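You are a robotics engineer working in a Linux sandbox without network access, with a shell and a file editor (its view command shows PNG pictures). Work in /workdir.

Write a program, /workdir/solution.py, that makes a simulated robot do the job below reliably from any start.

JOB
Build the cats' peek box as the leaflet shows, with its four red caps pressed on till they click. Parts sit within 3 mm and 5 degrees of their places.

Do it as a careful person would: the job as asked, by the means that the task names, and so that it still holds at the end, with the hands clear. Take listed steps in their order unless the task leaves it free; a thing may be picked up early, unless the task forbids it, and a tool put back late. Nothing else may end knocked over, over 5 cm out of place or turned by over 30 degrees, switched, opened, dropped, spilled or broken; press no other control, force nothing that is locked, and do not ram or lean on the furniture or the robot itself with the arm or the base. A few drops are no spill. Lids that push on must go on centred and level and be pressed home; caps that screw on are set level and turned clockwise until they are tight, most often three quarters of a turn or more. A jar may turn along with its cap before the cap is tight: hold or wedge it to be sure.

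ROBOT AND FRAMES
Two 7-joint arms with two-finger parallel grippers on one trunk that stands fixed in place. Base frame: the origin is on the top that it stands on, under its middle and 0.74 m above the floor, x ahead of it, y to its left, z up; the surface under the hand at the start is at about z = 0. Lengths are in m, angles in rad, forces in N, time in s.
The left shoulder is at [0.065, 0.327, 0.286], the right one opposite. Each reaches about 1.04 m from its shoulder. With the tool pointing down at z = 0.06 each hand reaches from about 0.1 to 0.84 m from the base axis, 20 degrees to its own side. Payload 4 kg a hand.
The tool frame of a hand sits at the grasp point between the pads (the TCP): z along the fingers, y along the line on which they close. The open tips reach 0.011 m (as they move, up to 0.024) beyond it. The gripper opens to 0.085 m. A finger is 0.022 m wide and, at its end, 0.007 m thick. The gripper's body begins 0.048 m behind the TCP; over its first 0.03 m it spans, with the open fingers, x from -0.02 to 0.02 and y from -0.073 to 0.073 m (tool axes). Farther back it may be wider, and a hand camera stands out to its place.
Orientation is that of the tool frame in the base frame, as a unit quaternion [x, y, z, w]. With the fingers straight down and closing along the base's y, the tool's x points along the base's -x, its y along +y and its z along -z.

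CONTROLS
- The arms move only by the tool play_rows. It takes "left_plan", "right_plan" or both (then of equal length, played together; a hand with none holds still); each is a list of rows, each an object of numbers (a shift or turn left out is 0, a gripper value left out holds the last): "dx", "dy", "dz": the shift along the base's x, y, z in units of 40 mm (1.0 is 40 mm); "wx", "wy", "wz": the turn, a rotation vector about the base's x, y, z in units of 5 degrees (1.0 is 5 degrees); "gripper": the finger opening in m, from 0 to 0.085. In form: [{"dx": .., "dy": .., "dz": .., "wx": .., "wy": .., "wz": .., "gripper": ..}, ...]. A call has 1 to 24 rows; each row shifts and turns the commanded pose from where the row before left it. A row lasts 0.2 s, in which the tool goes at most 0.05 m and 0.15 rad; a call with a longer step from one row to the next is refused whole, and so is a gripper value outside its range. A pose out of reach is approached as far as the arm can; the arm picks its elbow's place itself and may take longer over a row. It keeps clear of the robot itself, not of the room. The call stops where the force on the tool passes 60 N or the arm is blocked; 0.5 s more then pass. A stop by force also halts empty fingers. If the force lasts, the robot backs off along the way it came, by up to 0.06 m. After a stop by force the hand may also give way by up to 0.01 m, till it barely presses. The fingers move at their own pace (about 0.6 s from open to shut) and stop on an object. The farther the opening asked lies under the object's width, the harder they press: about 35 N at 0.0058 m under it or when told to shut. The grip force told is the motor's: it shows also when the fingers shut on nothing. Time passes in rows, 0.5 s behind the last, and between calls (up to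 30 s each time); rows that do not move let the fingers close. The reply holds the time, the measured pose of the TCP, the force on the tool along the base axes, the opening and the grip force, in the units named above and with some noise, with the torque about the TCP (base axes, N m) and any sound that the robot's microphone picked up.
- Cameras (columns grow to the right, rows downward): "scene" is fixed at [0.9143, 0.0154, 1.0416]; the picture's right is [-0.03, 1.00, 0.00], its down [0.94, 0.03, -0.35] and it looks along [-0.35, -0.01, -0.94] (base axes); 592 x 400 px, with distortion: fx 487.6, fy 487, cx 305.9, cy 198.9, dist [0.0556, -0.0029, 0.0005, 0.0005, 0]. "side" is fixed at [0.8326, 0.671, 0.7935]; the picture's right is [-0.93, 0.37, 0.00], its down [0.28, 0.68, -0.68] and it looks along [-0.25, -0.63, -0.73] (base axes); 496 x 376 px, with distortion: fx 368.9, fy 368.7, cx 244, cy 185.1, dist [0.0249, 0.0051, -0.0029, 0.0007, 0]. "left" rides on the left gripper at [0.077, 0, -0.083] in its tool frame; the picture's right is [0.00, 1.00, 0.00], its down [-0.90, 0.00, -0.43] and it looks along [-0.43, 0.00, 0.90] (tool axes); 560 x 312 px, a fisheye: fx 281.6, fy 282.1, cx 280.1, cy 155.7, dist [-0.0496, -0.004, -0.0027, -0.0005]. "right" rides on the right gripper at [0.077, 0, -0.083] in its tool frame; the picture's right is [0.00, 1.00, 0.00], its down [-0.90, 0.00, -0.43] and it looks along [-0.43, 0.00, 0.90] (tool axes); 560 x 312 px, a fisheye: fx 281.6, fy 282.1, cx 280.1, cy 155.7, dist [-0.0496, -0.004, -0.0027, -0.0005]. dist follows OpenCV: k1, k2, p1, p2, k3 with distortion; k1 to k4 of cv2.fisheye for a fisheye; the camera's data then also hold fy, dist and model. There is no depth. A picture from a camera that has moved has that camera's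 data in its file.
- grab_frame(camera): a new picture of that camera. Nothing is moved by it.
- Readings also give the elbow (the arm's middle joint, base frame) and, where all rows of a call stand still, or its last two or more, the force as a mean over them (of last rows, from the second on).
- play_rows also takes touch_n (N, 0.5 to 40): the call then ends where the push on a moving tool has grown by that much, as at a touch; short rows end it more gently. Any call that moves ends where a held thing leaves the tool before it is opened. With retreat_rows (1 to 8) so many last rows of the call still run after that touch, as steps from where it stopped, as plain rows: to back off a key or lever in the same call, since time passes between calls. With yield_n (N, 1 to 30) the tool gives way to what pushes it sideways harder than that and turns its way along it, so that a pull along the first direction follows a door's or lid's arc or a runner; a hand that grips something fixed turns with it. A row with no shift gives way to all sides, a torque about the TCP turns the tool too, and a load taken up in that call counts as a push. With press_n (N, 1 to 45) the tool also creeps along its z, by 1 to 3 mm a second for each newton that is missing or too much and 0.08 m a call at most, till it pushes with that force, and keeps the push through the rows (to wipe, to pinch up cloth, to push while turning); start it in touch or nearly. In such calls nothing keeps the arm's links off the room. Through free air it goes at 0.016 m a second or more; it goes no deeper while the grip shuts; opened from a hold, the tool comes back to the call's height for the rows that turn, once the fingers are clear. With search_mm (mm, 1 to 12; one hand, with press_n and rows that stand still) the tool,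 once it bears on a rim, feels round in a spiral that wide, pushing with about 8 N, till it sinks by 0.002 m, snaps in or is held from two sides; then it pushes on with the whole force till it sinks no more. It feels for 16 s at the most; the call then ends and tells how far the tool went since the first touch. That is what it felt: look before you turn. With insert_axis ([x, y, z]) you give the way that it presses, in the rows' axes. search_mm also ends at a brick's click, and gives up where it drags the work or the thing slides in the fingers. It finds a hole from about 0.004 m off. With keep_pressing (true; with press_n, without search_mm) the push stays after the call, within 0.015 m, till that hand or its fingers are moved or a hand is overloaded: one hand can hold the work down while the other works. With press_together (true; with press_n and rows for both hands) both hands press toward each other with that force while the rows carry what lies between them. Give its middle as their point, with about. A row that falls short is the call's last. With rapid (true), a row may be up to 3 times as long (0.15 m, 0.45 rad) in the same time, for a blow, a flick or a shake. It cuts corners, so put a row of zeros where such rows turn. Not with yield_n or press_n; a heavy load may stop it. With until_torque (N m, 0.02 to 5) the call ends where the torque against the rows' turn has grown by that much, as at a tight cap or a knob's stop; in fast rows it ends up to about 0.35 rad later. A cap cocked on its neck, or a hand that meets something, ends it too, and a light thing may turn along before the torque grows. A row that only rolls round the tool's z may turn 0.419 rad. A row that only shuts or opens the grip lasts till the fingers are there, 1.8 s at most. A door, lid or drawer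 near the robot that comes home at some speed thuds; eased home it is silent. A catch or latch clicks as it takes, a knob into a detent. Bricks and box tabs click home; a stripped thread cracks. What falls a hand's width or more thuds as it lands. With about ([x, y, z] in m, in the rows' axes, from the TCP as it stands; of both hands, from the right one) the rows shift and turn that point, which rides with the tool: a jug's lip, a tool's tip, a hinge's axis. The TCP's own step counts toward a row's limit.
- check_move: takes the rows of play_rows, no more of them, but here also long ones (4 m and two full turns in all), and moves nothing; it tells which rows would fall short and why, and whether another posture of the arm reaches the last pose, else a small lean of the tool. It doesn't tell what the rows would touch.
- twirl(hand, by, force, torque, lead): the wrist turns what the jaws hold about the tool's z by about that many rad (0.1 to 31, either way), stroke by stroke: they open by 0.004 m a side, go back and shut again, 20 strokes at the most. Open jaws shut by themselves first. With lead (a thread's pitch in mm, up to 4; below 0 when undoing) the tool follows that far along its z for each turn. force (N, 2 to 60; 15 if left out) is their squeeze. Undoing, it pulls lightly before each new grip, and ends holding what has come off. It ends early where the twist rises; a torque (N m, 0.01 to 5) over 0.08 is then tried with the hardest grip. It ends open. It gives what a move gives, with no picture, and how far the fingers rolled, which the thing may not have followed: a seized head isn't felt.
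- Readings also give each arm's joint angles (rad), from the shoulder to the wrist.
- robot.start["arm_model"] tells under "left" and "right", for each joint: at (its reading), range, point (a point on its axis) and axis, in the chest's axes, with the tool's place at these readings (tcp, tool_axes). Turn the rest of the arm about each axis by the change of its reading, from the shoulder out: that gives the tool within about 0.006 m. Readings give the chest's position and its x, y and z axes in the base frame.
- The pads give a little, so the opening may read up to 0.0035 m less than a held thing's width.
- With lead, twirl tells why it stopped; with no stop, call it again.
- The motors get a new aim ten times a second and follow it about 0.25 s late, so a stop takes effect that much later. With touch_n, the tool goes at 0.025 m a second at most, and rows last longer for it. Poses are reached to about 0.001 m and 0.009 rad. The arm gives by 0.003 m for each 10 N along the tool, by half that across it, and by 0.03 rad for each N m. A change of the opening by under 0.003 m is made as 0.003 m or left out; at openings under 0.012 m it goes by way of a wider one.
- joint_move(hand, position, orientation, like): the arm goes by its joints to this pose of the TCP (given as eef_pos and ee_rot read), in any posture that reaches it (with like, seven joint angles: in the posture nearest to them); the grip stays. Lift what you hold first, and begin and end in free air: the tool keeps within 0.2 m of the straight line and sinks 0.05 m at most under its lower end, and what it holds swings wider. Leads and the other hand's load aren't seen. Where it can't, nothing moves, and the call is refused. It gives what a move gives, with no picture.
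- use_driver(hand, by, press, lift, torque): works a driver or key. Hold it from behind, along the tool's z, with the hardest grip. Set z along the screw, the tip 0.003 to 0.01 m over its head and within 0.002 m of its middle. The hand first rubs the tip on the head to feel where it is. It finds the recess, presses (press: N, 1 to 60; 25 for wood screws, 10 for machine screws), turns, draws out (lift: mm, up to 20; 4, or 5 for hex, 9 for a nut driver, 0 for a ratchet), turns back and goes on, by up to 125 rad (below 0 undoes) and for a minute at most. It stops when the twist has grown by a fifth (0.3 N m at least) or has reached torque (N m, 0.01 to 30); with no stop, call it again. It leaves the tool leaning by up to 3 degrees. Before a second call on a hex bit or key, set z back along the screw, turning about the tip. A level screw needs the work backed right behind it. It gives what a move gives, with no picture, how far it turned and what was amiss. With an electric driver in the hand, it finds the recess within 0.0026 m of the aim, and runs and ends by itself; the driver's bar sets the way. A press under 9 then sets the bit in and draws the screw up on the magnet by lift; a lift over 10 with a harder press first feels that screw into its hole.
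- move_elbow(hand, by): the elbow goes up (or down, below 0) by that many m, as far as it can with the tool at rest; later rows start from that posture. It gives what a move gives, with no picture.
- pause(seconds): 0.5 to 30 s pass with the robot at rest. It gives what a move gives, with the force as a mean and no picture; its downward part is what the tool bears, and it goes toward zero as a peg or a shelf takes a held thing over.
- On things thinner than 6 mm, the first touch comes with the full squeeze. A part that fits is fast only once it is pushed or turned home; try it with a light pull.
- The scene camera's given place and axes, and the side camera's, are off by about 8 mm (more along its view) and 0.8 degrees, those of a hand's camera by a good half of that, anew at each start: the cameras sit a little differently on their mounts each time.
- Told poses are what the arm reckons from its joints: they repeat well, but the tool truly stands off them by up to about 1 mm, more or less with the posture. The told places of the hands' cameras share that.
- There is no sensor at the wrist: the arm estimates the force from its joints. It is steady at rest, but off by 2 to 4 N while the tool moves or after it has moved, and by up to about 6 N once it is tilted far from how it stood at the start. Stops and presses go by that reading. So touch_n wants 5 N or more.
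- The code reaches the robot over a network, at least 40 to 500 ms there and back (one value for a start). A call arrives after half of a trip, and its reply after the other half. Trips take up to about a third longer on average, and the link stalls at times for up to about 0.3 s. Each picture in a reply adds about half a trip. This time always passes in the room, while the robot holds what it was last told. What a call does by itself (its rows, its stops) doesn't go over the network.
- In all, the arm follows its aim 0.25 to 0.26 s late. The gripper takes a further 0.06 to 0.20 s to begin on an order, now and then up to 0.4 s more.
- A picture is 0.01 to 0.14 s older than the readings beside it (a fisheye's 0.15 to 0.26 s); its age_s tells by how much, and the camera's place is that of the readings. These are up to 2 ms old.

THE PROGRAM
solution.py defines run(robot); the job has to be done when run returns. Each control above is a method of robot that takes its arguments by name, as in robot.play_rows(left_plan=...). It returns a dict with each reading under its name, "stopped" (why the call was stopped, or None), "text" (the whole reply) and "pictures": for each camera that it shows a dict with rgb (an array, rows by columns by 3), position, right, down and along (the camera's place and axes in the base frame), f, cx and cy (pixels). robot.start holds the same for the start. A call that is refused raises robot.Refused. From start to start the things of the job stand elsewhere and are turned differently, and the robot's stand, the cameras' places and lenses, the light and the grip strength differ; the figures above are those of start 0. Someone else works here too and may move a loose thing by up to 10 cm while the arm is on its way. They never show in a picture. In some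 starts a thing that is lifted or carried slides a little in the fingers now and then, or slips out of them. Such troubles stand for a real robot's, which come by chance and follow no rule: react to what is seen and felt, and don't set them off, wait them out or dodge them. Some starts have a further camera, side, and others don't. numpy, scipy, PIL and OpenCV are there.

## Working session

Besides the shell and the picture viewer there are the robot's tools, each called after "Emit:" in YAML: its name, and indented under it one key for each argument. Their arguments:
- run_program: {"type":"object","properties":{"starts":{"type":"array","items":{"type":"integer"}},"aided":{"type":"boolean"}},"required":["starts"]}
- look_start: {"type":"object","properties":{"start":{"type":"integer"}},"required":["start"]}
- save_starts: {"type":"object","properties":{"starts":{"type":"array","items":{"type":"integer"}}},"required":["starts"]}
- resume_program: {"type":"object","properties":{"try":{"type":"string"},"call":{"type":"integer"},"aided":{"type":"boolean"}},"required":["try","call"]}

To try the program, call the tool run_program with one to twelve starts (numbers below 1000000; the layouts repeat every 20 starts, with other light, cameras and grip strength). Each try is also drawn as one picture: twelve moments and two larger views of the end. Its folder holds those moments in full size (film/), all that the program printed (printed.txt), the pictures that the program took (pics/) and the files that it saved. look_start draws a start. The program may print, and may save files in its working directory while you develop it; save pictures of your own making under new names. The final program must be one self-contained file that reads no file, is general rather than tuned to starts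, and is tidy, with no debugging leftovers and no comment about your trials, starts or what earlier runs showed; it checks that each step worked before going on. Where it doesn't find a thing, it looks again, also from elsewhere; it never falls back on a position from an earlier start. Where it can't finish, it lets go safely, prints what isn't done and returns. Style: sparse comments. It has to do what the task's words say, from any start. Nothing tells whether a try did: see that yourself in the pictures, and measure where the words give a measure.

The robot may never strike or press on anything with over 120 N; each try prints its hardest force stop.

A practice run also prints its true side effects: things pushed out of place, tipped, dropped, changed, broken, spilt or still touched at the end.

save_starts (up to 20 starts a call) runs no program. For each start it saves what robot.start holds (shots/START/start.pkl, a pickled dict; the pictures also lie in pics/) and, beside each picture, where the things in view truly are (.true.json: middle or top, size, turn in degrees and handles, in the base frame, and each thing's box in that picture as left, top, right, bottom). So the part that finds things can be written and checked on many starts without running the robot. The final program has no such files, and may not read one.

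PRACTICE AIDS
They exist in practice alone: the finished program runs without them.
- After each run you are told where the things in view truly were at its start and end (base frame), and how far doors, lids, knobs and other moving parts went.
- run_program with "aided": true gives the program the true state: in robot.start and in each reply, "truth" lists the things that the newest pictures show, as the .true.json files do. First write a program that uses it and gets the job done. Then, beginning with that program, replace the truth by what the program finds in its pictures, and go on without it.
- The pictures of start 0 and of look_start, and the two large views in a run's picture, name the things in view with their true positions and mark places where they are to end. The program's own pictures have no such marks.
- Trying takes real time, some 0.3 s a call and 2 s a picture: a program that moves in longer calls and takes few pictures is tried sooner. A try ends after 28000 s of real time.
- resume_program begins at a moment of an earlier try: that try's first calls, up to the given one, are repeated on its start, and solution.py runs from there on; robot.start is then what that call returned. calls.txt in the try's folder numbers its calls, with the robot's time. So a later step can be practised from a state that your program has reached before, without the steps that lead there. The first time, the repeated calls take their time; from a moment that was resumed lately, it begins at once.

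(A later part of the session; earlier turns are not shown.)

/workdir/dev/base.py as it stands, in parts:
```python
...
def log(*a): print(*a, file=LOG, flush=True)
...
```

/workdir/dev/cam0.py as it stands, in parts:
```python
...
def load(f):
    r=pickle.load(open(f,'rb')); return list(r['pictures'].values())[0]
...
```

Emit:
run_program:
  starts: [20,22,24,25,27,28,37,42]
  aided: true

```text
start 20: the program ran to its end; ended at 172 s after 92 calls; force stops 0; side effects: none; picture: runs/008_start20/film.png
truly, at the start (base frame, m): corner post middle [0.635, -0.305, 0.053], turned -180.0 degrees; corner post middle [0.635, -0.239, 0.053], turned 90.0 degrees; corner post middle [0.612, -0.367, 0.042], turned -70.0 degrees; corner post middle [0.635, -0.107, 0.053], turned -180.0 degrees; long wall middle [0.455, 0.355, 0.038], turned 90.0 degrees; short wall middle [0.555, 0.355, 0.039], turned 90.0 degrees; long wall middle [0.405, 0.355, 0.038], turned 90.0 degrees; short wall middle [0.505, 0.355, 0.039], turned 90.0 degrees; long divider middle [0.655, 0.355, 0.04], turned 90.0 degrees; short divider middle [0.605, 0.355, 0.041], turned 90.0 degrees; peek box lid middle [0.465, -0.205, 0.033], turned 90.0 degrees; post cap middle [0.648, -0.01, 0.02], turned 90.0 degrees; post cap middle [0.648, 0.05, 0.02], turned 90.0 degrees; post cap middle [0.648, 0.11, 0.02], turned 90.0 degrees; post cap middle [0.648, 0.17, 0.02], turned 90.0 degrees; peek box floor middle [0.5, 0.08, 0.018], turned 90.0 degrees
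truly, at the end (base frame, m): corner post middle [0.635, -0.305, 0.053], turned -179.0 degrees; corner post middle [0.634, -0.239, 0.053], turned 91.0 degrees; corner post middle [0.612, -0.367, 0.042], turned -70.0 degrees; corner post middle [0.634, -0.106, 0.053], turned -179.0 degrees; long wall middle [0.455, 0.355, 0.038], turned 90.0 degrees; short wall middle [0.555, 0.355, 0.039], turned 90.0 degrees; long wall middle [0.405, 0.355, 0.038], turned 90.0 degrees; short wall middle [0.505, 0.355, 0.039], turned 90.0 degrees; long divider middle [0.655, 0.355, 0.04], turned 90.0 degrees; short divider middle [0.605, 0.356, 0.041], turned 90.0 degrees; peek box lid middle [0.465, -0.205, 0.033], turned 90.0 degrees; post cap middle [0.648, -0.01, 0.02], turned 90.0 degrees; post cap middle [0.648, 0.05, 0.02], turned 90.0 degrees; post cap middle [0.648, 0.11, 0.02], turned 90.0 degrees; post cap middle [0.648, 0.17, 0.02], turned 90.0 degrees; joinery board middle [0.53, 0.08, 0.013], turned 90.0 degrees

start 22: the program ran to its end; ended at 175 s after 96 calls; force stops 0; side effects: none; picture: runs/008_start22/film.png
truly, at the start (base frame, m): corner post middle [0.635, -0.305, 0.053], turned 180.0 degrees; corner post middle [0.635, -0.239, 0.053], turned 90.0 degrees; corner post middle [0.635, -0.173, 0.053], turned 0.0 degrees; corner post middle [0.635, -0.107, 0.053], turned 180.0 degrees; long wall middle [0.455, 0.355, 0.038], turned 90.0 degrees; short wall middle [0.555, 0.355, 0.039], turned 90.0 degrees; long wall middle [0.405, 0.355, 0.038], turned 90.0 degrees; short wall middle [0.505, 0.355, 0.039], turned 90.0 degrees; long divider middle [0.655, 0.355, 0.04], turned 90.0 degrees; short divider middle [0.605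, 0.355, 0.041], turned 90.0 degrees; peek box lid middle [0.465, -0.205, 0.033], turned 90.0 degrees; post cap middle [0.711, -0.124, 0.015], turned -93.0 degrees; post cap middle [0.648, 0.05, 0.02], turned 90.0 degrees; post cap middle [0.648, 0.11, 0.02], turned 90.0 degrees; post cap middle [0.712, 0.343, 0.014], turned 132.0 degrees; peek box floor middle [0.5, 0.08, 0.018], turned 90.0 degrees
truly, at the end (base frame, m): corner post middle [0.635, -0.305, 0.053], turned -180.0 degrees; corner post middle [0.635, -0.239, 0.053], turned 90.0 degrees; corner post middle [0.635, -0.173, 0.053], turned 0.0 degrees; corner post middle [0.635, -0.107, 0.053], turned -180.0 degrees; long wall middle [0.455, 0.355, 0.038], turned 90.0 degrees; short wall middle [0.555, 0.355, 0.039], turned 90.0 degrees; long wall middle [0.405, 0.355, 0.038], turned 90.0 degrees; short wall middle [0.505, 0.355, 0.039], turned 90.0 degrees; long divider middle [0.655, 0.355, 0.04], turned 90.0 degrees; short divider middle [0.605, 0.355, 0.041], turned 90.0 degrees; peek box lid middle [0.465, -0.205, 0.033], turned 90.0 degrees; post cap middle [0.711, -0.124, 0.015], turned -93.0 degrees; post cap middle [0.648, 0.05, 0.02], turned 90.0 degrees; post cap middle [0.648, 0.11, 0.02], turned 90.0 degrees; post cap middle [0.713, 0.343, 0.014], turned 132.0 degrees; joinery board middle [0.53, 0.08, 0.013], turned 90.0 degrees

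start 24: the program ran to its end; ended at 166 s after 92 calls; force stops 0; side effects: none; picture: runs/008_start24/film.png
truly, at the start (base frame, m): corner post middle [0.544, -0.404, 0.013], turned 161.0 degrees; corner post middle [0.635, -0.239, 0.053], turned 90.0 degrees; corner post middle [0.635, -0.173, 0.053], turned 0.0 degrees; corner post middle [0.635, -0.107, 0.053], turned -180.0 degrees; long wall middle [0.455, 0.355, 0.038], turned 90.0 degrees; short wall middle [0.555, 0.355, 0.039], turned 90.0 degrees; long wall middle [0.405, 0.355, 0.038], turned 90.0 degrees; short wall middle [0.505, 0.355, 0.039], turned 90.0 degrees; long divider middle [0.655, 0.355, 0.04], turned 90.0 degrees; short divider middle [0.605, 0.355, 0.041], turned 90.0 degrees; peek box lid middle [0.465, -0.205, 0.033], turned 90.0 degrees; post cap middle [0.648, -0.01, 0.02], turned 90.0 degrees; post cap middle [0.633, 0.072, 0.02], turned -89.0 degrees; post cap middle [0.648, 0.11, 0.02], turned 90.0 degrees; post cap middle [0.648, 0.17, 0.02], turned 90.0 degrees; peek box leaflet middle [0.238, 0.021, 0.133], turned 88.0 degrees
truly, at the end (base frame, m): corner post middle [0.544, -0.404, 0.013], turned 161.0 degrees; corner post middle [0.636, -0.239, 0.053], turned 90.0 degrees; corner post middle [0.635, -0.172, 0.053], turned 0.0 degrees; corner post middle [0.634, -0.106, 0.053], turned -180.0 degrees; long wall middle [0.455, 0.355, 0.038], turned 90.0 degrees; short wall middle [0.555, 0.354, 0.039], turned 90.0 degrees; long wall middle [0.405, 0.356, 0.038], turned 90.0 degrees; short wall middle [0.505, 0.355, 0.039], turned 90.0 degrees; long divider middle [0.655, 0.355, 0.04], turned 90.0 degrees; short divider middle [0.605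, 0.355, 0.041], turned 90.0 degrees; peek box lid middle [0.465, -0.205, 0.033], turned 90.0 degrees; post cap middle [0.648, -0.01, 0.02], turned 90.0 degrees; post cap middle [0.633, 0.072, 0.02], turned -89.0 degrees; post cap middle [0.648, 0.11, 0.02], turned 90.0 degrees; post cap middle [0.648, 0.17, 0.02], turned 90.0 degrees; joinery board middle [0.53, 0.08, 0.013], turned 90.0 degrees

start 25: the program ran to its end; ended at 113 s after 70 calls; force stops 0; side effects: none; picture: runs/008_start25/film.png
truly, at the start (base frame, m): corner post middle [0.572, -0.519, 0.013], turned 164.0 degrees; corner post middle [0.635, -0.339, 0.053], turned 90.0 degrees; corner post middle [0.635, -0.273, 0.053], turned 0.0 degrees; corner post middle [0.593, -0.221, 0.052], turned -97.0 degrees; long wall middle [0.455, 0.255, 0.038], turned 90.0 degrees; short wall middle [0.555, 0.255, 0.039], turned 90.0 degrees; long wall middle [0.405, 0.255, 0.038], turned 90.0 degrees; short wall middle [0.505, 0.255, 0.039], turned 90.0 degrees; long divider middle [0.655, 0.255, 0.04], turned 90.0 degrees; short divider middle [0.605, 0.255, 0.041], turned 90.0 degrees; peek box lid middle [0.465, -0.305, 0.033], turned 90.0 degrees; post cap middle [0.648, -0.11, 0.02], turned 90.0 degrees; post cap middle [0.502, 0.147, 0.02], turned -112.0 degrees; post cap middle [0.648, 0.01, 0.02], turned 90.0 degrees; post cap middle [0.648, 0.07, 0.02], turned 90.0 degrees; peek box floor middle [0.5, -0.02, 0.018], turned 90.0 degrees
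truly, at the end (base frame, m): corner post middle [0.572, -0.519, 0.013], turned 164.0 degrees; corner post middle [0.634, -0.339, 0.053], turned 90.0 degrees; corner post middle [0.634, -0.273, 0.053], turned 0.0 degrees; corner post middle [0.593, -0.221, 0.052], turned -97.0 degrees; long wall middle [0.455, 0.256, 0.038], turned 90.0 degrees; short wall middle [0.555, 0.255, 0.039], turned 90.0 degrees; long wall middle [0.405, 0.255, 0.038], turned 90.0 degrees; short wall middle [0.505, 0.255, 0.039], turned 90.0 degrees; long divider middle [0.632, 0.255, 0.043], turned 90.0 degrees; short divider middle [0.604, 0.255, 0.041], turned 90.0 degrees; peek box lid middle [0.465, -0.305, 0.033], turned 90.0 degrees; post cap middle [0.648, -0.11, 0.02], turned 90.0 degrees; post cap middle [0.502, 0.147, 0.02], turned -112.0 degrees; post cap middle [0.648, 0.01, 0.02], turned 90.0 degrees; post cap middle [0.648, 0.07, 0.02], turned 90.0 degrees; joinery board middle [0.53, -0.02, 0.013], turned 90.0 degrees

start 27: the program ran to its end; ended at 153 s after 92 calls; force stops 0; side effects: none; picture: runs/008_start27/film.png
truly, at the start (base frame, m): corner post middle [0.635, -0.405, 0.053], turned -180.0 degrees; corner post middle [0.655, -0.465, 0.042], turned -95.0 degrees; corner post middle [0.635, -0.273, 0.053], turned 0.0 degrees; corner post middle [0.635, -0.207, 0.053], turned -180.0 degrees; long wall middle [0.455, 0.255, 0.038], turned 90.0 degrees; short wall middle [0.555, 0.255, 0.039], turned 90.0 degrees; long wall middle [0.405, 0.255, 0.038], turned 90.0 degrees; short wall middle [0.505, 0.255, 0.039], turned 90.0 degrees; long divider middle [0.655, 0.255, 0.04], turned 90.0 degrees; short divider middle [0.605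, 0.255, 0.041], turned 90.0 degrees; peek box lid middle [0.465, -0.305, 0.033], turned 90.0 degrees; post cap middle [0.648, -0.11, 0.02], turned 90.0 degrees; post cap middle [0.681, -0.023, 0.02], turned -179.0 degrees; post cap middle [0.587, -0.23, 0.02], turned 115.0 degrees; post cap middle [0.648, 0.07, 0.02], turned 90.0 degrees; peek box floor middle [0.5, -0.02, 0.018], turned 90.0 degrees
truly, at the end (base frame, m): corner post middle [0.635, -0.404, 0.053], turned -179.0 degrees; corner post middle [0.655, -0.465, 0.042], turned -95.0 degrees; corner post middle [0.635, -0.272, 0.053], turned 1.0 degrees; corner post middle [0.635, -0.206, 0.053], turned -180.0 degrees; long wall middle [0.455, 0.255, 0.038], turned 90.0 degrees; short wall middle [0.555, 0.255, 0.039], turned 90.0 degrees; long wall middle [0.405, 0.256, 0.038], turned 90.0 degrees; short wall middle [0.505, 0.255, 0.039], turned 90.0 degrees; long divider middle [0.655, 0.255, 0.04], turned 90.0 degrees; short divider middle [0.605, 0.255, 0.041], turned 90.0 degrees; peek box lid middle [0.465, -0.305, 0.033], turned 90.0 degrees; post cap middle [0.648, -0.11, 0.02], turned 90.0 degrees; post cap middle [0.681, -0.023, 0.02], turned -179.0 degrees; post cap middle [0.587, -0.23, 0.02], turned 115.0 degrees; post cap middle [0.648, 0.07, 0.02], turned 90.0 degrees; joinery board middle [0.53, -0.02, 0.013], turned 90.0 degrees

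start 28: the program ran to its end; ended at 157 s after 82 calls; force stops 0; side effects: none; picture: runs/008_start28/film.png
truly, at the start (base frame, m): corner post middle [0.568, -0.405, 0.013], turned -16.0 degrees; corner post middle [0.628, -0.371, 0.042], turned 86.0 degrees; corner post middle [0.635, -0.173, 0.053], turned 0.0 degrees; corner post middle [0.635, -0.107, 0.053], turned -180.0 degrees; long wall middle [0.455, 0.355, 0.038], turned 90.0 degrees; short wall middle [0.555, 0.355, 0.039], turned 90.0 degrees; long wall middle [0.405, 0.355, 0.038], turned 90.0 degrees; short wall middle [0.505, 0.355, 0.039], turned 90.0 degrees; long divider middle [0.655, 0.355, 0.04], turned 90.0 degrees; short divider middle [0.605, 0.355, 0.041], turned 90.0 degrees; peek box lid middle [0.465, -0.205, 0.033], turned 90.0 degrees; post cap middle [0.49, 0.264, 0.02], turned -93.0 degrees; post cap middle [0.648, 0.05, 0.02], turned 90.0 degrees; post cap middle [0.648, 0.11, 0.02], turned 90.0 degrees; post cap middle [0.648, 0.17, 0.02], turned 90.0 degrees; peek box floor middle [0.5, 0.08, 0.018], turned 90.0 degrees
truly, at the end (base frame, m): corner post middle [0.568, -0.405, 0.013], turned -16.0 degrees; corner post middle [0.628, -0.371, 0.042], turned 86.0 degrees; corner post middle [0.635, -0.173, 0.053], turned 0.0 degrees; corner post middle [0.634, -0.106, 0.053], turned -179.0 degrees; long wall middle [0.455, 0.355, 0.038], turned 90.0 degrees; short wall middle [0.555, 0.356, 0.039], turned 90.0 degrees; long wall middle [0.405, 0.355, 0.038], turned 90.0 degrees; short wall middle [0.505, 0.356, 0.039], turned 90.0 degrees; long divider middle [0.655, 0.354, 0.04], turned 90.0 degrees; short divider middle [0.605, 0.357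, 0.041], turned 90.0 degrees; peek box lid middle [0.465, -0.205, 0.033], turned 90.0 degrees; post cap middle [0.49, 0.264, 0.02], turned -93.0 degrees; post cap middle [0.648, 0.05, 0.02], turned 90.0 degrees; post cap middle [0.648, 0.11, 0.02], turned 90.0 degrees; post cap middle [0.648, 0.17, 0.02], turned 90.0 degrees; joinery board middle [0.53, 0.08, 0.013], turned 90.0 degrees

start 37: the program ran to its end; ended at 137 s after 82 calls; force stops 0; side effects: none; picture: runs/008_start37/film.png
truly, at the start (base frame, m): corner post middle [0.59, -0.329, 0.052], turned 67.0 degrees; corner post middle [0.677, -0.322, 0.052], turned -16.0 degrees; corner post middle [0.635, -0.173, 0.053], turned 0.0 degrees; corner post middle [0.635, -0.107, 0.053], turned -180.0 degrees; long wall middle [0.455, 0.355, 0.038], turned 90.0 degrees; short wall middle [0.555, 0.355, 0.039], turned 90.0 degrees; long wall middle [0.405, 0.355, 0.038], turned 90.0 degrees; short wall middle [0.505, 0.355, 0.039], turned 90.0 degrees; long divider middle [0.655, 0.355, 0.04], turned 90.0 degrees; short divider middle [0.605, 0.355, 0.041], turned 90.0 degrees; peek box lid middle [0.465, -0.205, 0.033], turned 90.0 degrees; post cap middle [0.691, 0.068, 0.02], turned -91.0 degrees; post cap middle [0.648, 0.05, 0.02], turned 90.0 degrees; post cap middle [0.648, 0.11, 0.02], turned 90.0 degrees; post cap middle [0.519, 0.253, 0.02], turned 121.0 degrees; peek box floor middle [0.5, 0.08, 0.018], turned 90.0 degrees
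truly, at the end (base frame, m): corner post middle [0.59, -0.329, 0.052], turned 67.0 degrees; corner post middle [0.677, -0.322, 0.052], turned -16.0 degrees; corner post middle [0.565, -0.138, 0.033], turned 80.0 degrees; corner post middle [0.635, -0.106, 0.053], turned -179.0 degrees; long wall middle [0.455, 0.356, 0.038], turned 90.0 degrees; short wall middle [0.555, 0.355, 0.039], turned 90.0 degrees; long wall middle [0.405, 0.355, 0.038], turned 90.0 degrees; short wall middle [0.505, 0.356, 0.039], turned 90.0 degrees; long divider middle [0.655, 0.355, 0.04], turned 90.0 degrees; short divider middle [0.605, 0.355, 0.041], turned 90.0 degrees; peek box lid middle [0.465, -0.205, 0.033], turned 90.0 degrees; post cap middle [0.691, 0.068, 0.02], turned -91.0 degrees; post cap middle [0.648, 0.05, 0.02], turned 90.0 degrees; post cap middle [0.648, 0.11, 0.02], turned 90.0 degrees; post cap middle [0.519, 0.253, 0.02], turned 121.0 degrees; joinery board middle [0.53, 0.08, 0.013], turned 90.0 degrees

start 42: the program ran to its end; ended at 166 s after 101 calls; force stops 0; side effects: none; picture: runs/008_start42/film.png
truly, at the start (base frame, m): corner post middle [0.635, -0.305, 0.053], turned -180.0 degrees; corner post middle [0.635, -0.239, 0.053], turned 90.0 degrees; corner post middle [0.635, -0.173, 0.053], turned 0.0 degrees; corner post middle [0.635, -0.107, 0.053], turned -180.0 degrees; long wall middle [0.455, 0.355, 0.038], turned 90.0 degrees; short wall middle [0.555, 0.355, 0.039], turned 90.0 degrees; long wall middle [0.405, 0.355, 0.038], turned 90.0 degrees; short wall middle [0.505, 0.355, 0.039], turned 90.0 degrees; long divider middle [0.655, 0.355, 0.04], turned 90.0 degrees; short divider middle [0.605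, 0.355, 0.041], turned 90.0 degrees; peek box lid middle [0.465, -0.205, 0.033], turned 90.0 degrees; post cap middle [0.711, -0.124, 0.015], turned -93.0 degrees; post cap middle [0.648, 0.05, 0.02], turned 90.0 degrees; post cap middle [0.648, 0.11, 0.02], turned 90.0 degrees; post cap middle [0.712, 0.343, 0.014], turned 132.0 degrees; peek box floor middle [0.5, 0.08, 0.018], turned 90.0 degrees
truly, at the end (base frame, m): corner post middle [0.636, -0.305, 0.053], turned -179.0 degrees; corner post middle [0.635, -0.239, 0.053], turned 90.0 degrees; corner post middle [0.635, -0.172, 0.053], turned 0.0 degrees; corner post middle [0.647, -0.104, 0.057], turned 180.0 degrees; long wall middle [0.455, 0.356, 0.038], turned 90.0 degrees; short wall middle [0.555, 0.357, 0.039], turned 90.0 degrees; long wall middle [0.405, 0.355, 0.038], turned 90.0 degrees; short wall middle [0.505, 0.356, 0.039], turned 90.0 degrees; long divider middle [0.655, 0.356, 0.04], turned 90.0 degrees; short divider middle [0.605, 0.356, 0.041], turned 90.0 degrees; peek box lid middle [0.465, -0.205, 0.033], turned 90.0 degrees; post cap middle [0.711, -0.124, 0.015], turned -93.0 degrees; post cap middle [0.648, 0.05, 0.02], turned 90.0 degrees; post cap middle [0.648, 0.11, 0.02], turned 90.0 degrees; post cap middle [0.712, 0.343, 0.014], turned 132.0 degrees; joinery board middle [0.53, 0.08, 0.013], turned 90.0 degrees
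```

```bash
cd /workdir; ls -l --time-style=full-iso runs/008*/printed.txt | cut -c40-; for d in runs/008*; do echo $d; python3 - $d <<'E'
import sys,re,numpy as np
ref=None
for l in open(sys.argv[1]+'/log.txt'):
    m=re.search(r'\[([^\]]*)\]',l)
    if l.startswith('  '):
        v=np.array(m.group(1).split(),float); t=l[m.end():].split()[:2]
        if l.startswith('  grip'): ref=v;rt=t;rl=l
        elif np.abs(v-ref).max()>1.5 or t[1]!=rt[1]: print(l.rstrip()[:170],' ref',ref); ref=v;rt=t
    else: print(l.rstrip()[:250])
E
done
```

```text
3:47:19.562435331 +0000 runs/008_start20/printed.txt
3:47:38.978502963 +0000 runs/008_start22/printed.txt
3:47:19.135036114 +0000 runs/008_start24/printed.txt
3:47:18.944014669 +0000 runs/008_start25/printed.txt
3:47:35.868306208 +0000 runs/008_start27/printed.txt
3:47:37.913892397 +0000 runs/008_start28/printed.txt
3:47:37.827194487 +0000 runs/008_start37/printed.txt
3:47:19.278305296 +0000 runs/008_start42/printed.txt
runs/008_start20
  lift short wall 47.8 [ -0.   1. -35.] 90.0 0 [0.107, 0.165] 0.0048 34.2  []  ref [ -0.   0. -35.]
  lift long wall 85.9 [ -0.   1. -35.] 90.0 0 [0.107, 0.165] 0.0048 34.3  []  ref [ -1.   1. -35.]
  over long wall 107.8 [  0.   1. -35.] 90.0 1 [0.106, 0.164] 0.0048 34.6  []  ref [  0.   1. -34.]
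  back long wall 110.7 [ -0.   1. -35.] 90.0 0 [0.107, 0.165] 0.0048 34.7  []  ref [  0.   1. -35.]
  lift corner post 143.8 [ -0.  -0. -22.] 91.0 0 [0.106, 0.191] 0.0259 36.7  []  ref [ -0.   0. -22.]
  over corner post 145.9 [  0.   1. -22.] 91.0 1 [0.106, 0.191] 0.0259 36.9  []  ref [ -0.  -0. -22.]
  back corner post 147.9 [  0.   0. -21.] 91.0 0 [0.106, 0.191] 0.0259 36.6  []  ref [  0.   1. -22.]
  back corner post 165.6 [  0.   1. -22.] -179.0 0 [0.105, 0.19] 0.0259 36.8  []  ref [ -0.   1. -22.]
  down corner post 167.1 [  0.   1. -21.] -179.0 1 [0.032, 0.116] 0.0259 37.4  []  ref [  0.   1. -22.]
END [('joinery board', [0.53, 0.08, 0.013])]
runs/008_start22
  lift short divider 30.7 [ -0.  -1. -37.] 90.0 0 [0.103, 0.165] 0.0048 41.4  []  ref [  0.  -1. -36.]
  lift short wall 67.6 [   0.   -1. -108.] 90.0 0 [0.01, 0.067] 0.0 34.9 stopped in row 4 (left hand): the held thing left the tool; the comman []  ref [  0.  -1. -34.]
DROP short wall 69.5 [  -0.   -1. -108.] 90.0 0 [0.01, 0.067] 0.0 35.4  []
{'name': 'short wall', 'centre': [0.505, 0.355, 0.039], 'size': [0.121, 0.005, 0.057], 'yaw': 90.0, 'tilt': 0, 'foot_top_z': [0.01, 0.067]}
  over long wall 81.5 [ -0.   1. -34.] 90.0 0 [0.108, 0.165] 0.0048 41.5  []  ref [  0.   0. -34.]
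  lift long wall 99.1 [  -0.    1. -114.] 90.0 0 [0.01, 0.067] 0.0 35.1 stopped in row 5 (left hand): the held thing left the tool; the comman []  ref [ -1.   0. -34.]
DROP long wall 101.0 [  -0.    1. -114.] 90.0 0 [0.01, 0.067] 0.0 35.0  []
{'name': 'long wall', 'centre': [0.405, 0.355, 0.038], 'size': [0.181, 0.005, 0.057], 'yaw': 90.0, 'tilt': 0, 'foot_top_z': [0.01, 0.067]}
  lift corner post 113.3 [  85.   -1. -152.] -180.0 0 [0.011, 0.095] 0.0 35.7  []  ref [ 84.  -1. -57.]
  over corner post 115.5 [ 219.   30. -152.] 0.0 0 [0.011, 0.095] 0.0 35.1  []  ref [  85.   -1. -152.]
  back corner post 117.6 [  84.   -1. -152.] -180.0 0 [0.011, 0.095] 0.0 35.7  []  ref [ 219.   30. -152.]
  down corner post 119.0 [ 85.  -2. -77.] -180.0 0 [0.011, 0.095] 0.0 35.4  []  ref [  84.   -1. -152.]
  lift corner post 130.6 [  85.   -6. -151.] -180.0 0 [0.011, 0.095] 0.0 31.5  []  ref [ 86.  -6. -56.]
  over corner post 132.7 [ 221.   26. -151.] 0.0 0 [0.011, 0.095] 0.0 30.8  []  ref [  85.   -6. -151.]
  back corner post 134.8 [  85.   -5. -152.] -180.0 0 [0.011, 0.095] 0.0 31.4  []  ref [ 221.   26. -151.]
  down corner post 136.4 [ 86.  -6. -76.] -180.0 0 [0.011, 0.095] 0.0 30.8  []  ref [  85.   -5. -152.]
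  lift corner post 147.4 [  87.  -10. -150.] -180.0 0 [0.011, 0.095] 0.0 34.6  []  ref [ 87. -10. -56.]
  over corner post 149.5 [ 222.   22. -150.] 0.0 0 [0.011, 0.095] 0.0 34.1  []  ref [  87.  -10. -150.]
  back corner post 151.6 [  87.   -9. -150.] -180.0 0 [0.011, 0.095] 0.0 34.2  []  ref [ 222.   22. -150.]
  down corner post 153.0 [ 86.  -9. -75.] -180.0 0 [0.011, 0.095] 0.0 34.6  []  ref [  87.   -9. -150.]
  lift corner post 164.1 [  87.  -13. -150.] -180.0 0 [0.011, 0.095] 0.0 34.5  []  ref [ 88. -13. -55.]
  over corner post 166.3 [ 222.   19. -150.] 0.0 0 [0.011, 0.095] 0.0 33.7  []  ref [  87.  -13. -150.]
  back corner post 168.4 [  87.  -13. -149.] -180.0 0 [0.011, 0.095] 0.0 34.1  []  ref [ 222.   19. -150.]
  down corner post 169.9 [ 87. -12. -74.] -180.0 0 [0.011, 0.095] 0.0 34.1  []  ref [  87.  -13. -149.]
END [('joinery board', [0.53, 0.08, 0.013])]
runs/008_start24
  over short divider 31.5 [ -0.  -0. -42.] 90.0 0 [0.098, 0.159] 0.0048 35.9  []  ref [  0.  -1. -37.]
  down short wall 54.5 [  1.  -1. -55.] 90.0 0 [0.01, 0.067] 0.0052 0.0  []  ref [  0.  -0. -35.]
  lift long wall 102.9 [  1.   1. -33.] 90.0 0 [0.107, 0.165] 0.0048 36.9  []  ref [  1.   0. -33.]
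  lift corner post 123.4 [ -1.   0. -21.] 90.0 1 [0.106, 0.19] 0.026 38.6  []  ref [  1.   1. -21.]
  over corner post 125.4 [  1.   1. -21.] 90.0 1 [0.106, 0.191] 0.026 39.5  []  ref [ -1.   0. -21.]
  back corner post 127.3 [  0.   1. -21.] 90.0 0 [0.106, 0.19] 0.026 39.8  []  ref [  1.   1. -21.]
  down corner post 128.6 [  0.   1. -20.] 90.0 1 [0.031, 0.115] 0.026 38.9  []  ref [  0.   1. -21.]
END [('joinery board', [0.53, 0.08, 0.013])]
runs/008_start25
  lift long divider 8.9 [ -24.   -0. -128.] 90.0 56 [0.023, 0.062] 0.0 25.9 stopped in row 5 (left hand): the held thing left the tool; the comman []  ref [  0.   0. -36.]
DROP long divider 10.5 [ -24.   -0. -127.] 90.0 56 [0.023, 0.062] 0.0 26.5  []
{'name': 'long divider', 'centre': [0.632, 0.255, 0.042], 'size': [0.188, 0.005, 0.061], 'yaw': 90.0, 'tilt': 56, 'foot_top_z': [0.023, 0.062]}
MOVED {'name': 'short divider', 'centre': [0.605, 0.255, 0.041], 'size': [0.128, 0.005, 0.061], 'yaw': 90.0, 'tilt': 0, 'foot_top_z': [0.01, 0.071]} {'name': 'short divider', 'centre': [0.604, 0.255, 0.041], 'size': [0.128, 0.005, 0.061], 'yaw': 90.0
  over long wall 53.2 [ -0.   1. -34.] 90.0 0 [0.107, 0.165] 0.0047 30.4  []  ref [  0.   0. -34.]
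  down long wall 57.0 [ -0.  -0. -36.] 90.0 0 [0.028, 0.086] 0.0047 31.0  []  ref [ -0.   1. -34.]
  over long wall 69.6 [ -0.   0. -34.] 90.0 0 [0.107, 0.164] 0.0047 30.2  []  ref [  0.   0. -34.]
  back corner post 91.5 [  0.   1. -21.] 90.0 0 [0.106, 0.19] 0.026 32.5  []  ref [ -0.   1. -22.]
END [('long divider', [0.632, 0.255, 0.043]), ('joinery board', [0.53, -0.02, 0.013])]
runs/008_start27
  back short wall 64.3 [ -0.   1. -34.] 90.0 0 [0.107, 0.164] 0.0048 36.5  []  ref [ -0.   0. -34.]
  down long wall 98.9 [  0.   0. -34.] 90.0 0 [0.03, 0.087] 0.0048 36.3  []  ref [ -0.   0. -34.]
END [('joinery board', [0.53, -0.02, 0.013])]
runs/008_start28
  over long divider 12.9 [  1.  -1. -42.] 90.0 0 [0.097, 0.158] 0.0048 27.3  []  ref [  0.  -1. -37.]
  lift short wall 68.2 [ -0.  -1. -36.] 90.0 0 [0.106, 0.163] 0.0048 26.4  []  ref [ -0.  -1. -35.]
  back short wall 73.9 [ -0.  -1. -34.] 90.0 0 [0.106, 0.163] 0.0048 26.4  []  ref [ -0.  -1. -36.]
  lift long wall 107.2 [ -0.  -1. -35.] 90.0 0 [0.107, 0.164] 0.0048 26.4  []  ref [ -0.  -1. -34.]
  back corner post 134.2 [  0.  -1. -21.] 0.0 0 [0.106, 0.19] 0.026 28.6  []  ref [  0.  -1. -21.]
  down corner post 135.6 [ -0.   0. -21.] 0.0 1 [0.031, 0.115] 0.026 28.9  []  ref [  0.  -1. -21.]
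  lift corner post 146.9 [ -0.   1. -21.] -179.0 0 [0.106, 0.19] 0.026 28.6  []  ref [  1.  -0. -21.]
  over corner post 148.9 [  0.  -0. -21.] -179.0 1 [0.106, 0.19] 0.026 29.1  []  ref [ -0.   1. -21.]
  back corner post 150.9 [ -0.   0. -21.] -179.0 0 [0.105, 0.189] 0.026 28.6  []  ref [  0.  -0. -21.]
  down corner post 152.3 [  0.  -0. -20.] -179.0 1 [0.03, 0.115] 0.026 28.8  []  ref [ -0.   0. -21.]
END [('joinery board', [0.53, 0.08, 0.013])]
runs/008_start37
  lift short wall 43.4 [  1.   1. -34.] 90.0 1 [0.108, 0.165] 0.0047 41.7  []  ref [  0.   0. -34.]
  back short wall 48.7 [ -0.   1. -34.] 90.0 0 [0.107, 0.165] 0.0047 41.7  []  ref [  1.   1. -34.]
  back long wall 98.4 [  0.   0. -34.] 90.0 0 [0.107, 0.164] 0.0047 41.5  []  ref [  1.   0. -34.]
  over corner post 114.5 [  0.   1. -21.] 0.0 1 [0.106, 0.19] 0.026 43.4  []  ref [ -0.   0. -21.]
  back corner post 116.3 [ -0.   0. -21.] 0.0 0 [0.105, 0.19] 0.026 43.6  []  ref [  0.   1. -21.]
END [('corner post', [0.565, -0.138, 0.033]), ('joinery board', [0.53, 0.08, 0.013])]
runs/008_start42
  lift short wall 56.2 [ -0.   1. -35.] 90.0 0 [0.107, 0.165] 0.0048 41.1  []  ref [ -0.   1. -34.]
  lift long wall 72.8 [ -0.   1. -35.] 90.0 0 [0.108, 0.165] 0.0048 42.1  []  ref [ -0.   1. -34.]
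  lift long wall 89.4 [ -0.   1. -35.] 90.0 0 [0.108, 0.165] 0.0048 41.5  []  ref [ -0.   0. -34.]
  over corner post 111.9 [  1.   0. -21.] -179.0 1 [0.107, 0.192] 0.0259 43.6  []  ref [  0.   0. -21.]
  back corner post 162.5 [  13.    4. -113.] 180.0 19 [0.012, 0.101] 0.0 33.2 stopped in row 6 (right hand): the held thing left the tool; the comma []  ref [  0.   0. -21.]
DROP corner post 164.2 [  13.    4. -113.] 180.0 19 [0.012, 0.101] 0.0 32.9  []
{'name': 'corner post', 'centre': [0.647, -0.104, 0.057], 'size': [0.026, 0.026, 0.084], 'yaw': 180.0, 'tilt': 19, 'foot_top_z': [0.012, 0.101]}
END [('corner post', [0.647, -0.104, 0.057]), ('joinery board', [0.53, 0.08, 0.013])]
```

```bash
cd /workdir
head -5 runs/008_start22/calls.txt; python3 - <<'E'
import pickle,glob,cv2
print(cv2.__version__)
for f in sorted(glob.glob('/workdir/runs/008_start22/drop*.pkl')):
    r=pickle.load(open(f,'rb'))['last']; print(r['right_eef_pos'],r['right_ee_rot'],r['right_joint angles'])
import json,numpy as np
from scipy.spatial.transform import Rotation as Rot
for s in range(6):
    st=pickle.load(open(f'/workdir/shots/{s}/start.pkl','rb'))
    for h in('left','right'):
        p=st['pictures'][h];R=Rot.from_quat(st[h+'_ee_rot']).as_matrix()
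        print(s,h,np.round(R.T@(p['position']-st[h+'_eef_pos'])*1000,1),np.round(R.T@p['along'],4),np.round(R.T@p['right'],4),p['f'],p['cx'],st[h+'_joint angles'])
E
```

```text
1 2.6 s play_rows
2 5.9 s play_rows
3 7.7 s play_rows
4 9.1 s play_rows
5 11.0 s play_rows
4.12.0
[0.4498, -0.3001, 0.2498] [0.0, 1.0, 0.001, 0.0] [0.468, 0.267, 0.504, 1.768, -0.143, 1.143, -3.061]
[0.4498, -0.3001, 0.2499] [0.0, 1.0, 0.001, 0.0] [0.468, 0.267, 0.504, 1.768, -0.143, 1.143, -3.061]
0 left [ 76.6  -1.2 -83.3] [-4.303e-01  7.000e-04  9.027e-01] [ 1.1e-03  1.0e+00 -3.0e-04] 281.6 280.1 [2.129, -0.609, 1.244, 1.77, 0.572, 1.588, 2.201]
0 right [ 75.4  -0.7 -82.2] [-0.4294  0.0021  0.9032] [ 0.0015  1.     -0.0016] 281.6 280.1 [-0.051, 0.34, -0.672, 1.583, 0.218, 1.295, 2.489]
1 left [ 76.9  -0.8 -83.2] [-0.4311 -0.001   0.9023] [-7.e-04  1.e+00  8.e-04] 281.6 280.1 [-0.19, 0.281, -0.738, 1.63, 0.195, 1.307, 2.562]
1 right [ 75.7  -0.2 -82.1] [-0.432  -0.001   0.9019] [-6.e-04  1.e+00  8.e-04] 281.6 280.1 [0.066, 0.401, -0.616, 1.552, 0.239, 1.264, 2.426]
2 left [ 76.8  -0.8 -83.4] [-4.292e-01  3.000e-04  9.032e-01] [-1.e-03  1.e+00 -9.e-04] 281.6 280.1 [-0.375, 0.41, -0.859, 1.412, 0.307, 1.457, 2.663]
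2 right [ 75.5  -0.3 -82.1] [-0.4287 -0.001   0.9035] [-7.e-04  1.e+00  8.e-04] 281.6 280.1 [-0.145, 0.316, -0.799, 1.419, 0.225, 1.497, 2.496]
3 left [ 76.8  -0.9 -83.2] [-4.316e-01 -7.000e-04  9.021e-01] [-1.3e-03  1.0e+00  2.0e-04] 281.6 280.1 [-0.396, 0.41, -1.11, 1.634, 0.374, 1.335, 2.372]
3 right [ 75.9  -0.4 -82. ] [-4.306e-01 -4.000e-04  9.025e-01] [-9.e-04  1.e+00  0.e+00] 281.6 280.1 [0.698, 0.529, 1.105, 1.641, -0.489, 1.281, -2.644]
4 left [ 76.8  -0.9 -83.3] [-4.280e-01 -6.000e-04  9.037e-01] [0.e+00 1.e+00 7.e-04] 281.6 280.1 [-0.079, 0.173, -0.487, 1.606, 0.082, 1.382, 2.723]
4 right [ 75.9  -0.6 -82.1] [-4.300e-01 -1.000e-04  9.028e-01] [0.0018 1.     0.001 ] 281.6 280.1 [-0.016, 0.347, -0.644, 1.571, 0.213, 1.295, 2.484]
5 left [ 76.8  -1.  -83.4] [-0.4301 -0.0011  0.9029] [-7.e-04  1.e+00  9.e-04] 281.6 280.1 [-0.606, 0.464, -1.454, 1.515, 0.463, 1.569, 2.306]
5 right [ 75.6  -0.7 -82.4] [-4.300e-01  6.000e-04  9.029e-01] [-2.e-04  1.e+00 -8.e-04] 281.6 280.1 [-0.597, 0.59, -1.365, 1.401, 0.576, 1.597, 2.433]
```

```bash
cd /workdir
mkdir -p src; cat > src/a_geom.py <<'E'
"""Builds the cats' peek box: dividers, posts, walls, lid and caps, in the leaflet's order."""
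import itertools
import math

import cv2
import numpy as np
from scipy import ndimage
from scipy.spatial.transform import Rotation

MM = 0.001
EX, EY, EZ = np.eye(3)
DOWN = np.diag([-1.0, 1.0, -1.0])


# ---------------------------------------------------------------- geometry

def unit(v):
    v = np.asarray(v, float)
    return v / (np.linalg.norm(v, axis=-1, keepdims=True) + 1e-12)


def rot(vec):
    return Rotation.from_rotvec(vec).as_matrix()


def rotvec(R):
    return Rotation.from_matrix(R).as_rotvec()


def turn(axis, degrees):
    return rot(np.radians(degrees) * np.asarray(axis, float))


def pose(p=(0, 0, 0), R=None):
    T = np.eye(4)
    T[:3, 3] = p
    if R is not None:
        T[:3, :3] = R
    return T


def flat(x, y, z, yaw=0.0):
    return pose((x, y, z), turn(EZ, yaw))


def inv(T):
    out = np.zeros_like(T)
    out[..., :3, :3] = np.swapaxes(T[..., :3, :3], -1, -2)
    out[..., :3, 3] = -np.einsum('...ji,...j->...i', T[..., :3, :3], T[..., :3, 3])
    out[..., 3, 3] = 1
    return out


def apply(T, points):
    return points @ np.swapaxes(T[..., :3, :3], -1, -2) + T[..., None, :3, 3]


def shifted(T, by):
    T = T.copy()
    T[..., :3, 3] += by
    return T


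def nudged(T, twist):
    """Shifts T and turns it about its own origin, both in base axes."""
    return pose(T[:3, 3] + twist[:3], rot(twist[3:]) @ T[:3, :3])


def offset(T, ref):
    return np.r_[T[:3, 3] - ref[:3, 3], rotvec(T[:3, :3] @ ref[:3, :3].T)]


def apart(T, ref):
    d = offset(T, ref)
    return np.linalg.norm(d[:3]), math.degrees(np.linalg.norm(d[3:]))


def swing(a, b):
    """The least rotation that takes direction a to direction b."""
    axis = np.cross(a, b)
    if np.linalg.norm(axis) < 1e-9:
        axis = np.cross(a, [0.3, 0.5, 0.8]) * 1e-9
    return rot(axis / np.linalg.norm(axis) * math.atan2(np.linalg.norm(axis), np.dot(a, b)))


def lean_and_yaw(R):
    lean = swing(-EZ, R[:, 2])
    level = lean.T @ R @ DOWN
    return rotvec(lean), math.atan2(level[1, 0], level[0, 0])


def tool_pose(p, yaw=0.0, lean=(0, 0, 0)):
    return pose(p, rot(lean) @ turn(EZ, yaw) @ DOWN)


class Boxes:
    """A set of oriented boxes: poses (..., n, 4, 4) and half sizes (n, 3)."""

    def __init__(self, poses, half):
        self.poses, self.half = np.asarray(poses, float), np.asarray(half, float)

    @staticmethod
    def spans(*spans):
        lo, hi = np.array(spans, float)[:, 0::2] * MM, np.array(spans, float)[:, 1::2] * MM
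        return Boxes([pose(c) for c in (lo + hi) / 2], abs(hi - lo) / 2)

    @staticmethod
    def join(sets):
        sets = list(sets)
        return Boxes(np.concatenate([s.poses for s in sets], -3), np.concatenate([s.half for s in sets]))

    def at(self, T):
        return Boxes(T[..., None, :, :] @ self.poses, self.half)

    def pick(self, which):
        return Boxes(self.poses[..., which, :, :], self.half[which])

    def corners(self):
        signs = np.array(list(itertools.product((-1, 1), repeat=3)))
        return apply(self.poses, signs * self.half[:, None])

    def distance(self, points):
        """Signed distance of each point to the nearest box."""
        best = np.full(points.shape[:-1], np.inf)
        for T, half in zip(self.poses, self.half):
            d = abs((points - T[:3, 3]) @ T[:3, :3]) - half
            best = np.minimum(best, np.linalg.norm(np.maximum(d, 0), axis=-1) + np.minimum(d.max(-1), 0))
        return best

    def hides(self, eye, points, slack):
        """Whether a box lies on the sight line to each point, more than slack before it."""
        rays = points - eye
        length = np.linalg.norm(rays, axis=-1)
        R = self.poses[:, :3, :3]
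        start = np.einsum('nji,nj->ni', R, eye - self.poses[:, :3, 3])[:, None]
        way = (rays / length[:, None]) @ R + 1e-12
        a, b = (-self.half[:, None] - start) / way, (self.half[:, None] - start) / way
        near, far = np.minimum(a, b).max(-1), np.maximum(a, b).min(-1)
        return ((near < far) & (near > 0) & (near < length - slack)).any(0)

    def gap(self, other, limit=0.03):
        """Least separation from the boxes of other (below 0: overlap), for each leading index."""
        poses = self.poses.reshape(-1, len(self.half), 4, 4)
        best = np.full(len(poses), limit)
        local = np.einsum('bji,kabj->kabi', other.poses[:, :3, :3],
                          poses[:, :, None, :3, 3] - other.poses[:, :3, 3])
        rough = np.linalg.norm(np.maximum(abs(local) - other.half, 0), axis=-1)
        k, a, b = np.nonzero(rough - np.linalg.norm(self.half, axis=1)[:, None] < limit)
        t, ha, hb = local[k, a, b], self.half[a], other.half[b]
        R = np.swapaxes(other.poses[b, :3, :3], 1, 2) @ poses[k, a, :3, :3]
        A = abs(R)
        gap = np.maximum((abs(t) - hb - np.einsum('nij,nj->ni', A, ha)).max(1),
                         (abs(np.einsum('nij,ni->nj', R, t)) - ha - np.einsum('nij,ni->nj', A, hb)).max(1))
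        for i, j in itertools.product(range(3), repeat=2):
            i1, i2, j1, j2 = (i + 1) % 3, (i + 2) % 3, (j + 1) % 3, (j + 2) % 3
            size = np.hypot(R[:, i1, j], R[:, i2, j])
            d = (abs(t[:, i2] * R[:, i1, j] - t[:, i1] * R[:, i2, j]) - hb[:, i1] * A[:, i2, j]
                 - hb[:, i2] * A[:, i1, j] - ha[:, j1] * A[:, i, j2] - ha[:, j2] * A[:, i, j1])
            gap = np.where(size > 0.05, np.maximum(gap, d / (size + 1e-9)), gap)
        np.minimum.at(best, k, gap)
        return best.reshape(self.poses.shape[:-3])

E
cat > dev/e2.py <<'E'
import pickle
LOG = open('log.txt', 'w')
def log(*a): print(*a, file=LOG, flush=True)
class A:
    def __init__(s, robot, side):
        s.robot, s.side = robot, side; s.r = robot.start
        s.cmd = s.pose(); s.m = robot.start['arm_model'][side]; s.n=0
    def pose(s): return pose(s.r[s.side+'_eef_pos'], Rotation.from_quat(s.r[s.side+'_ee_rot']).as_matrix())
    def path(s, T, wind):
        l0,y0 = lean_and_yaw(s.cmd[:3,:3]); l1,y1 = lean_and_yaw(T[:3,:3])
        dy = (y1-y0+np.pi)%(2*np.pi)-np.pi
        if wind: dy -= np.sign(dy+1e-9)*2*np.pi
        n = max(1, math.ceil(np.linalg.norm(T[:3,3]-s.cmd[:3,3])/0.045), math.ceil((abs(dy)+np.linalg.norm(l1-l0))/0.145))
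        return [tool_pose(s.cmd[:3,3]*(1-f)+T[:3,3]*f, np.degrees(y0+dy*f), l0*(1-f)+l1*f) for f in np.arange(1,n+1)/n]
    def rows(s, path):
        out=[]; c=s.cmd
        for T in path:
            d=offset(T,c); c=T
            out.append(dict(zip(('dx','dy','dz','wx','wy','wz'), map(float, np.r_[d[:3]/0.04, np.degrees(d[3:])/5]))))
        return out
    def go(s, T, grip=None):
        l0,y0 = lean_and_yaw(s.cmd[:3,:3]); l1,y1 = lean_and_yaw(T[:3,:3])
        dy = (y1-y0+np.pi)%(2*np.pi)-np.pi
        az = lambda p: math.atan2(p[1]-(0.33 if s.side=='left' else -0.33), p[0]-0.06)
        j7 = s.r[s.side+'_joint angles'][6]
        sg = -1 if s.side=='left' else 1
        pred = j7 + sg*(dy-(az(T[:3,3])-az(s.cmd[:3,3])))
        for wind in ((0,1) if abs(pred)<np.pi else (1,0)):
            p = s.path(T, wind)
            c = s.robot.check_move(**{s.side+'_plan': s.rows(p[::-1][::3][::-1])})
            if 'fall short' not in c['text'] or s.n==0: log(s.side,wind,c['text'][:200]) if s.n==0 else None
            s.n+=1
            if 'would fall short:' not in c['text']: break
            log(s.side,wind,c['text'][:300])
        rows = s.rows(p)+[{}]
        if grip is not None: rows[0]['gripper']=grip
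        for i in range(0,len(rows),24): s.r = s.robot.play_rows(**{s.side+'_plan': rows[i:i+24]})
        s.cmd = T
        log(s.side, np.round(T[:3,3],3), round(np.degrees(y1)), 'pred',round(pred,2), wind, np.round(apart(s.pose(),T),4), s.r[s.side+'_joint angles'], s.r['stopped'])
    def snap(s, name):
        r = s.robot.grab_frame(camera=s.side)
        r['last'] = {k:v for k,v in s.r.items() if k!='pictures'}
        pickle.dump(r, open(name+'.pkl','wb'))
def run(robot):
    L, R = A(robot,'left'), A(robot,'right')
    T0 = robot.start['truth']
    ld = [t for t in T0 if t['name']=='long divider'][0]['centre']; fx, fy = ld[0]-0.155, ld[1]-0.275
    pickle.dump((fx,fy,T0), open('truth.pkl','wb'))
    L.go(tool_pose((0.44,0.5,0.28))); 
    for i,(p,yaw) in enumerate((((0.44,-0.45,0.28),0),((0.44,-0.22,0.28),0),((0.44,0.0,0.28),0),((0.56,-0.05,0.22),-90),((0.56,-0.25,0.22),-90),((0.56,-0.42,0.22),-90))):
        R.go(tool_pose(p,yaw)); R.snap(f'sR{i}')
    for i,(p,yaw) in enumerate((((0.44,0.5,0.28),0),((0.44,0.28,0.28),0),((0.44,0.05,0.28),0),((0.56,0.05,0.22),90),((0.56,0.25,0.22),90),((0.56,0.42,0.22),90))):
        L.go(tool_pose(p,yaw)); L.snap(f'sL{i}')
    for H,n,sg in ((L,'L',1),(R,'R',-1)):
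        for i,(d,yaw) in enumerate((((0,0,0.15),90),((0.0,0,0.15),179),((0.0,0,0.15),270),((0,0,0.14),0))):
            H.go(tool_pose(np.array([fx,fy,0])+d,yaw*sg)); H.snap(f'f{n}{i}')
        H.go(tool_pose((0.45,sg*0.45,0.25),0))
    if fy>0.17:
        L.go(tool_pose((0.5,0.12,0.22),0),grip=0.03)
        R.go(tool_pose((0.42,-0.12,0.24),90,(np.radians(62),0,0))); R.snap('g0')
        L.go(tool_pose((0.5,0.12,0.22),90)); R.snap('g1')
        L.go(tool_pose((0.5,0.12,0.22),90),grip=0.085); R.snap('g2')
        L.go(tool_pose((0.5,0.12,0.22),270),grip=0.0); R.snap('g3')
        R.go(tool_pose((0.45,-0.4,0.25),0))
        for i,x in enumerate((0.405,0.505,0.605,0.655)):
            L.go(tool_pose((x-0.03,fy+0.275,0.12),0,(0,np.radians(-25),0)),grip=0.085); L.snap(f'w{i}')
    if fx<0.47:
        for i,(p,yaw) in enumerate((((0.585,-0.207,0.135),0),((0.585,-0.207,0.135),-90),((0.585,-0.207,0.135),-179),((0.585,-0.207,0.135),-270),((0.598,-0.05,0.07),0),((0.598,-0.05,0.07),-179),((0.567,-0.523,0.08),-179),((0.567,-0.523,0.08),-90),((0.567,-0.523,0.08),0),((0.415,-0.305,0.15),0),((0.415,-0.305,0.15),-90),((0.415,-0.305,0.15),-179))):
            if i in (4,6,9): R.go(shifted(R.cmd,(0,0,0.08))); R.go(tool_pose((p[0],p[1],0.17),yaw))
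            R.go(tool_pose(p,yaw)); R.snap(f'c{i}')
E
cat src/a_geom.py dev/e2.py > solution.py; python3 -c "import solution"
```

```text
(no output)
```

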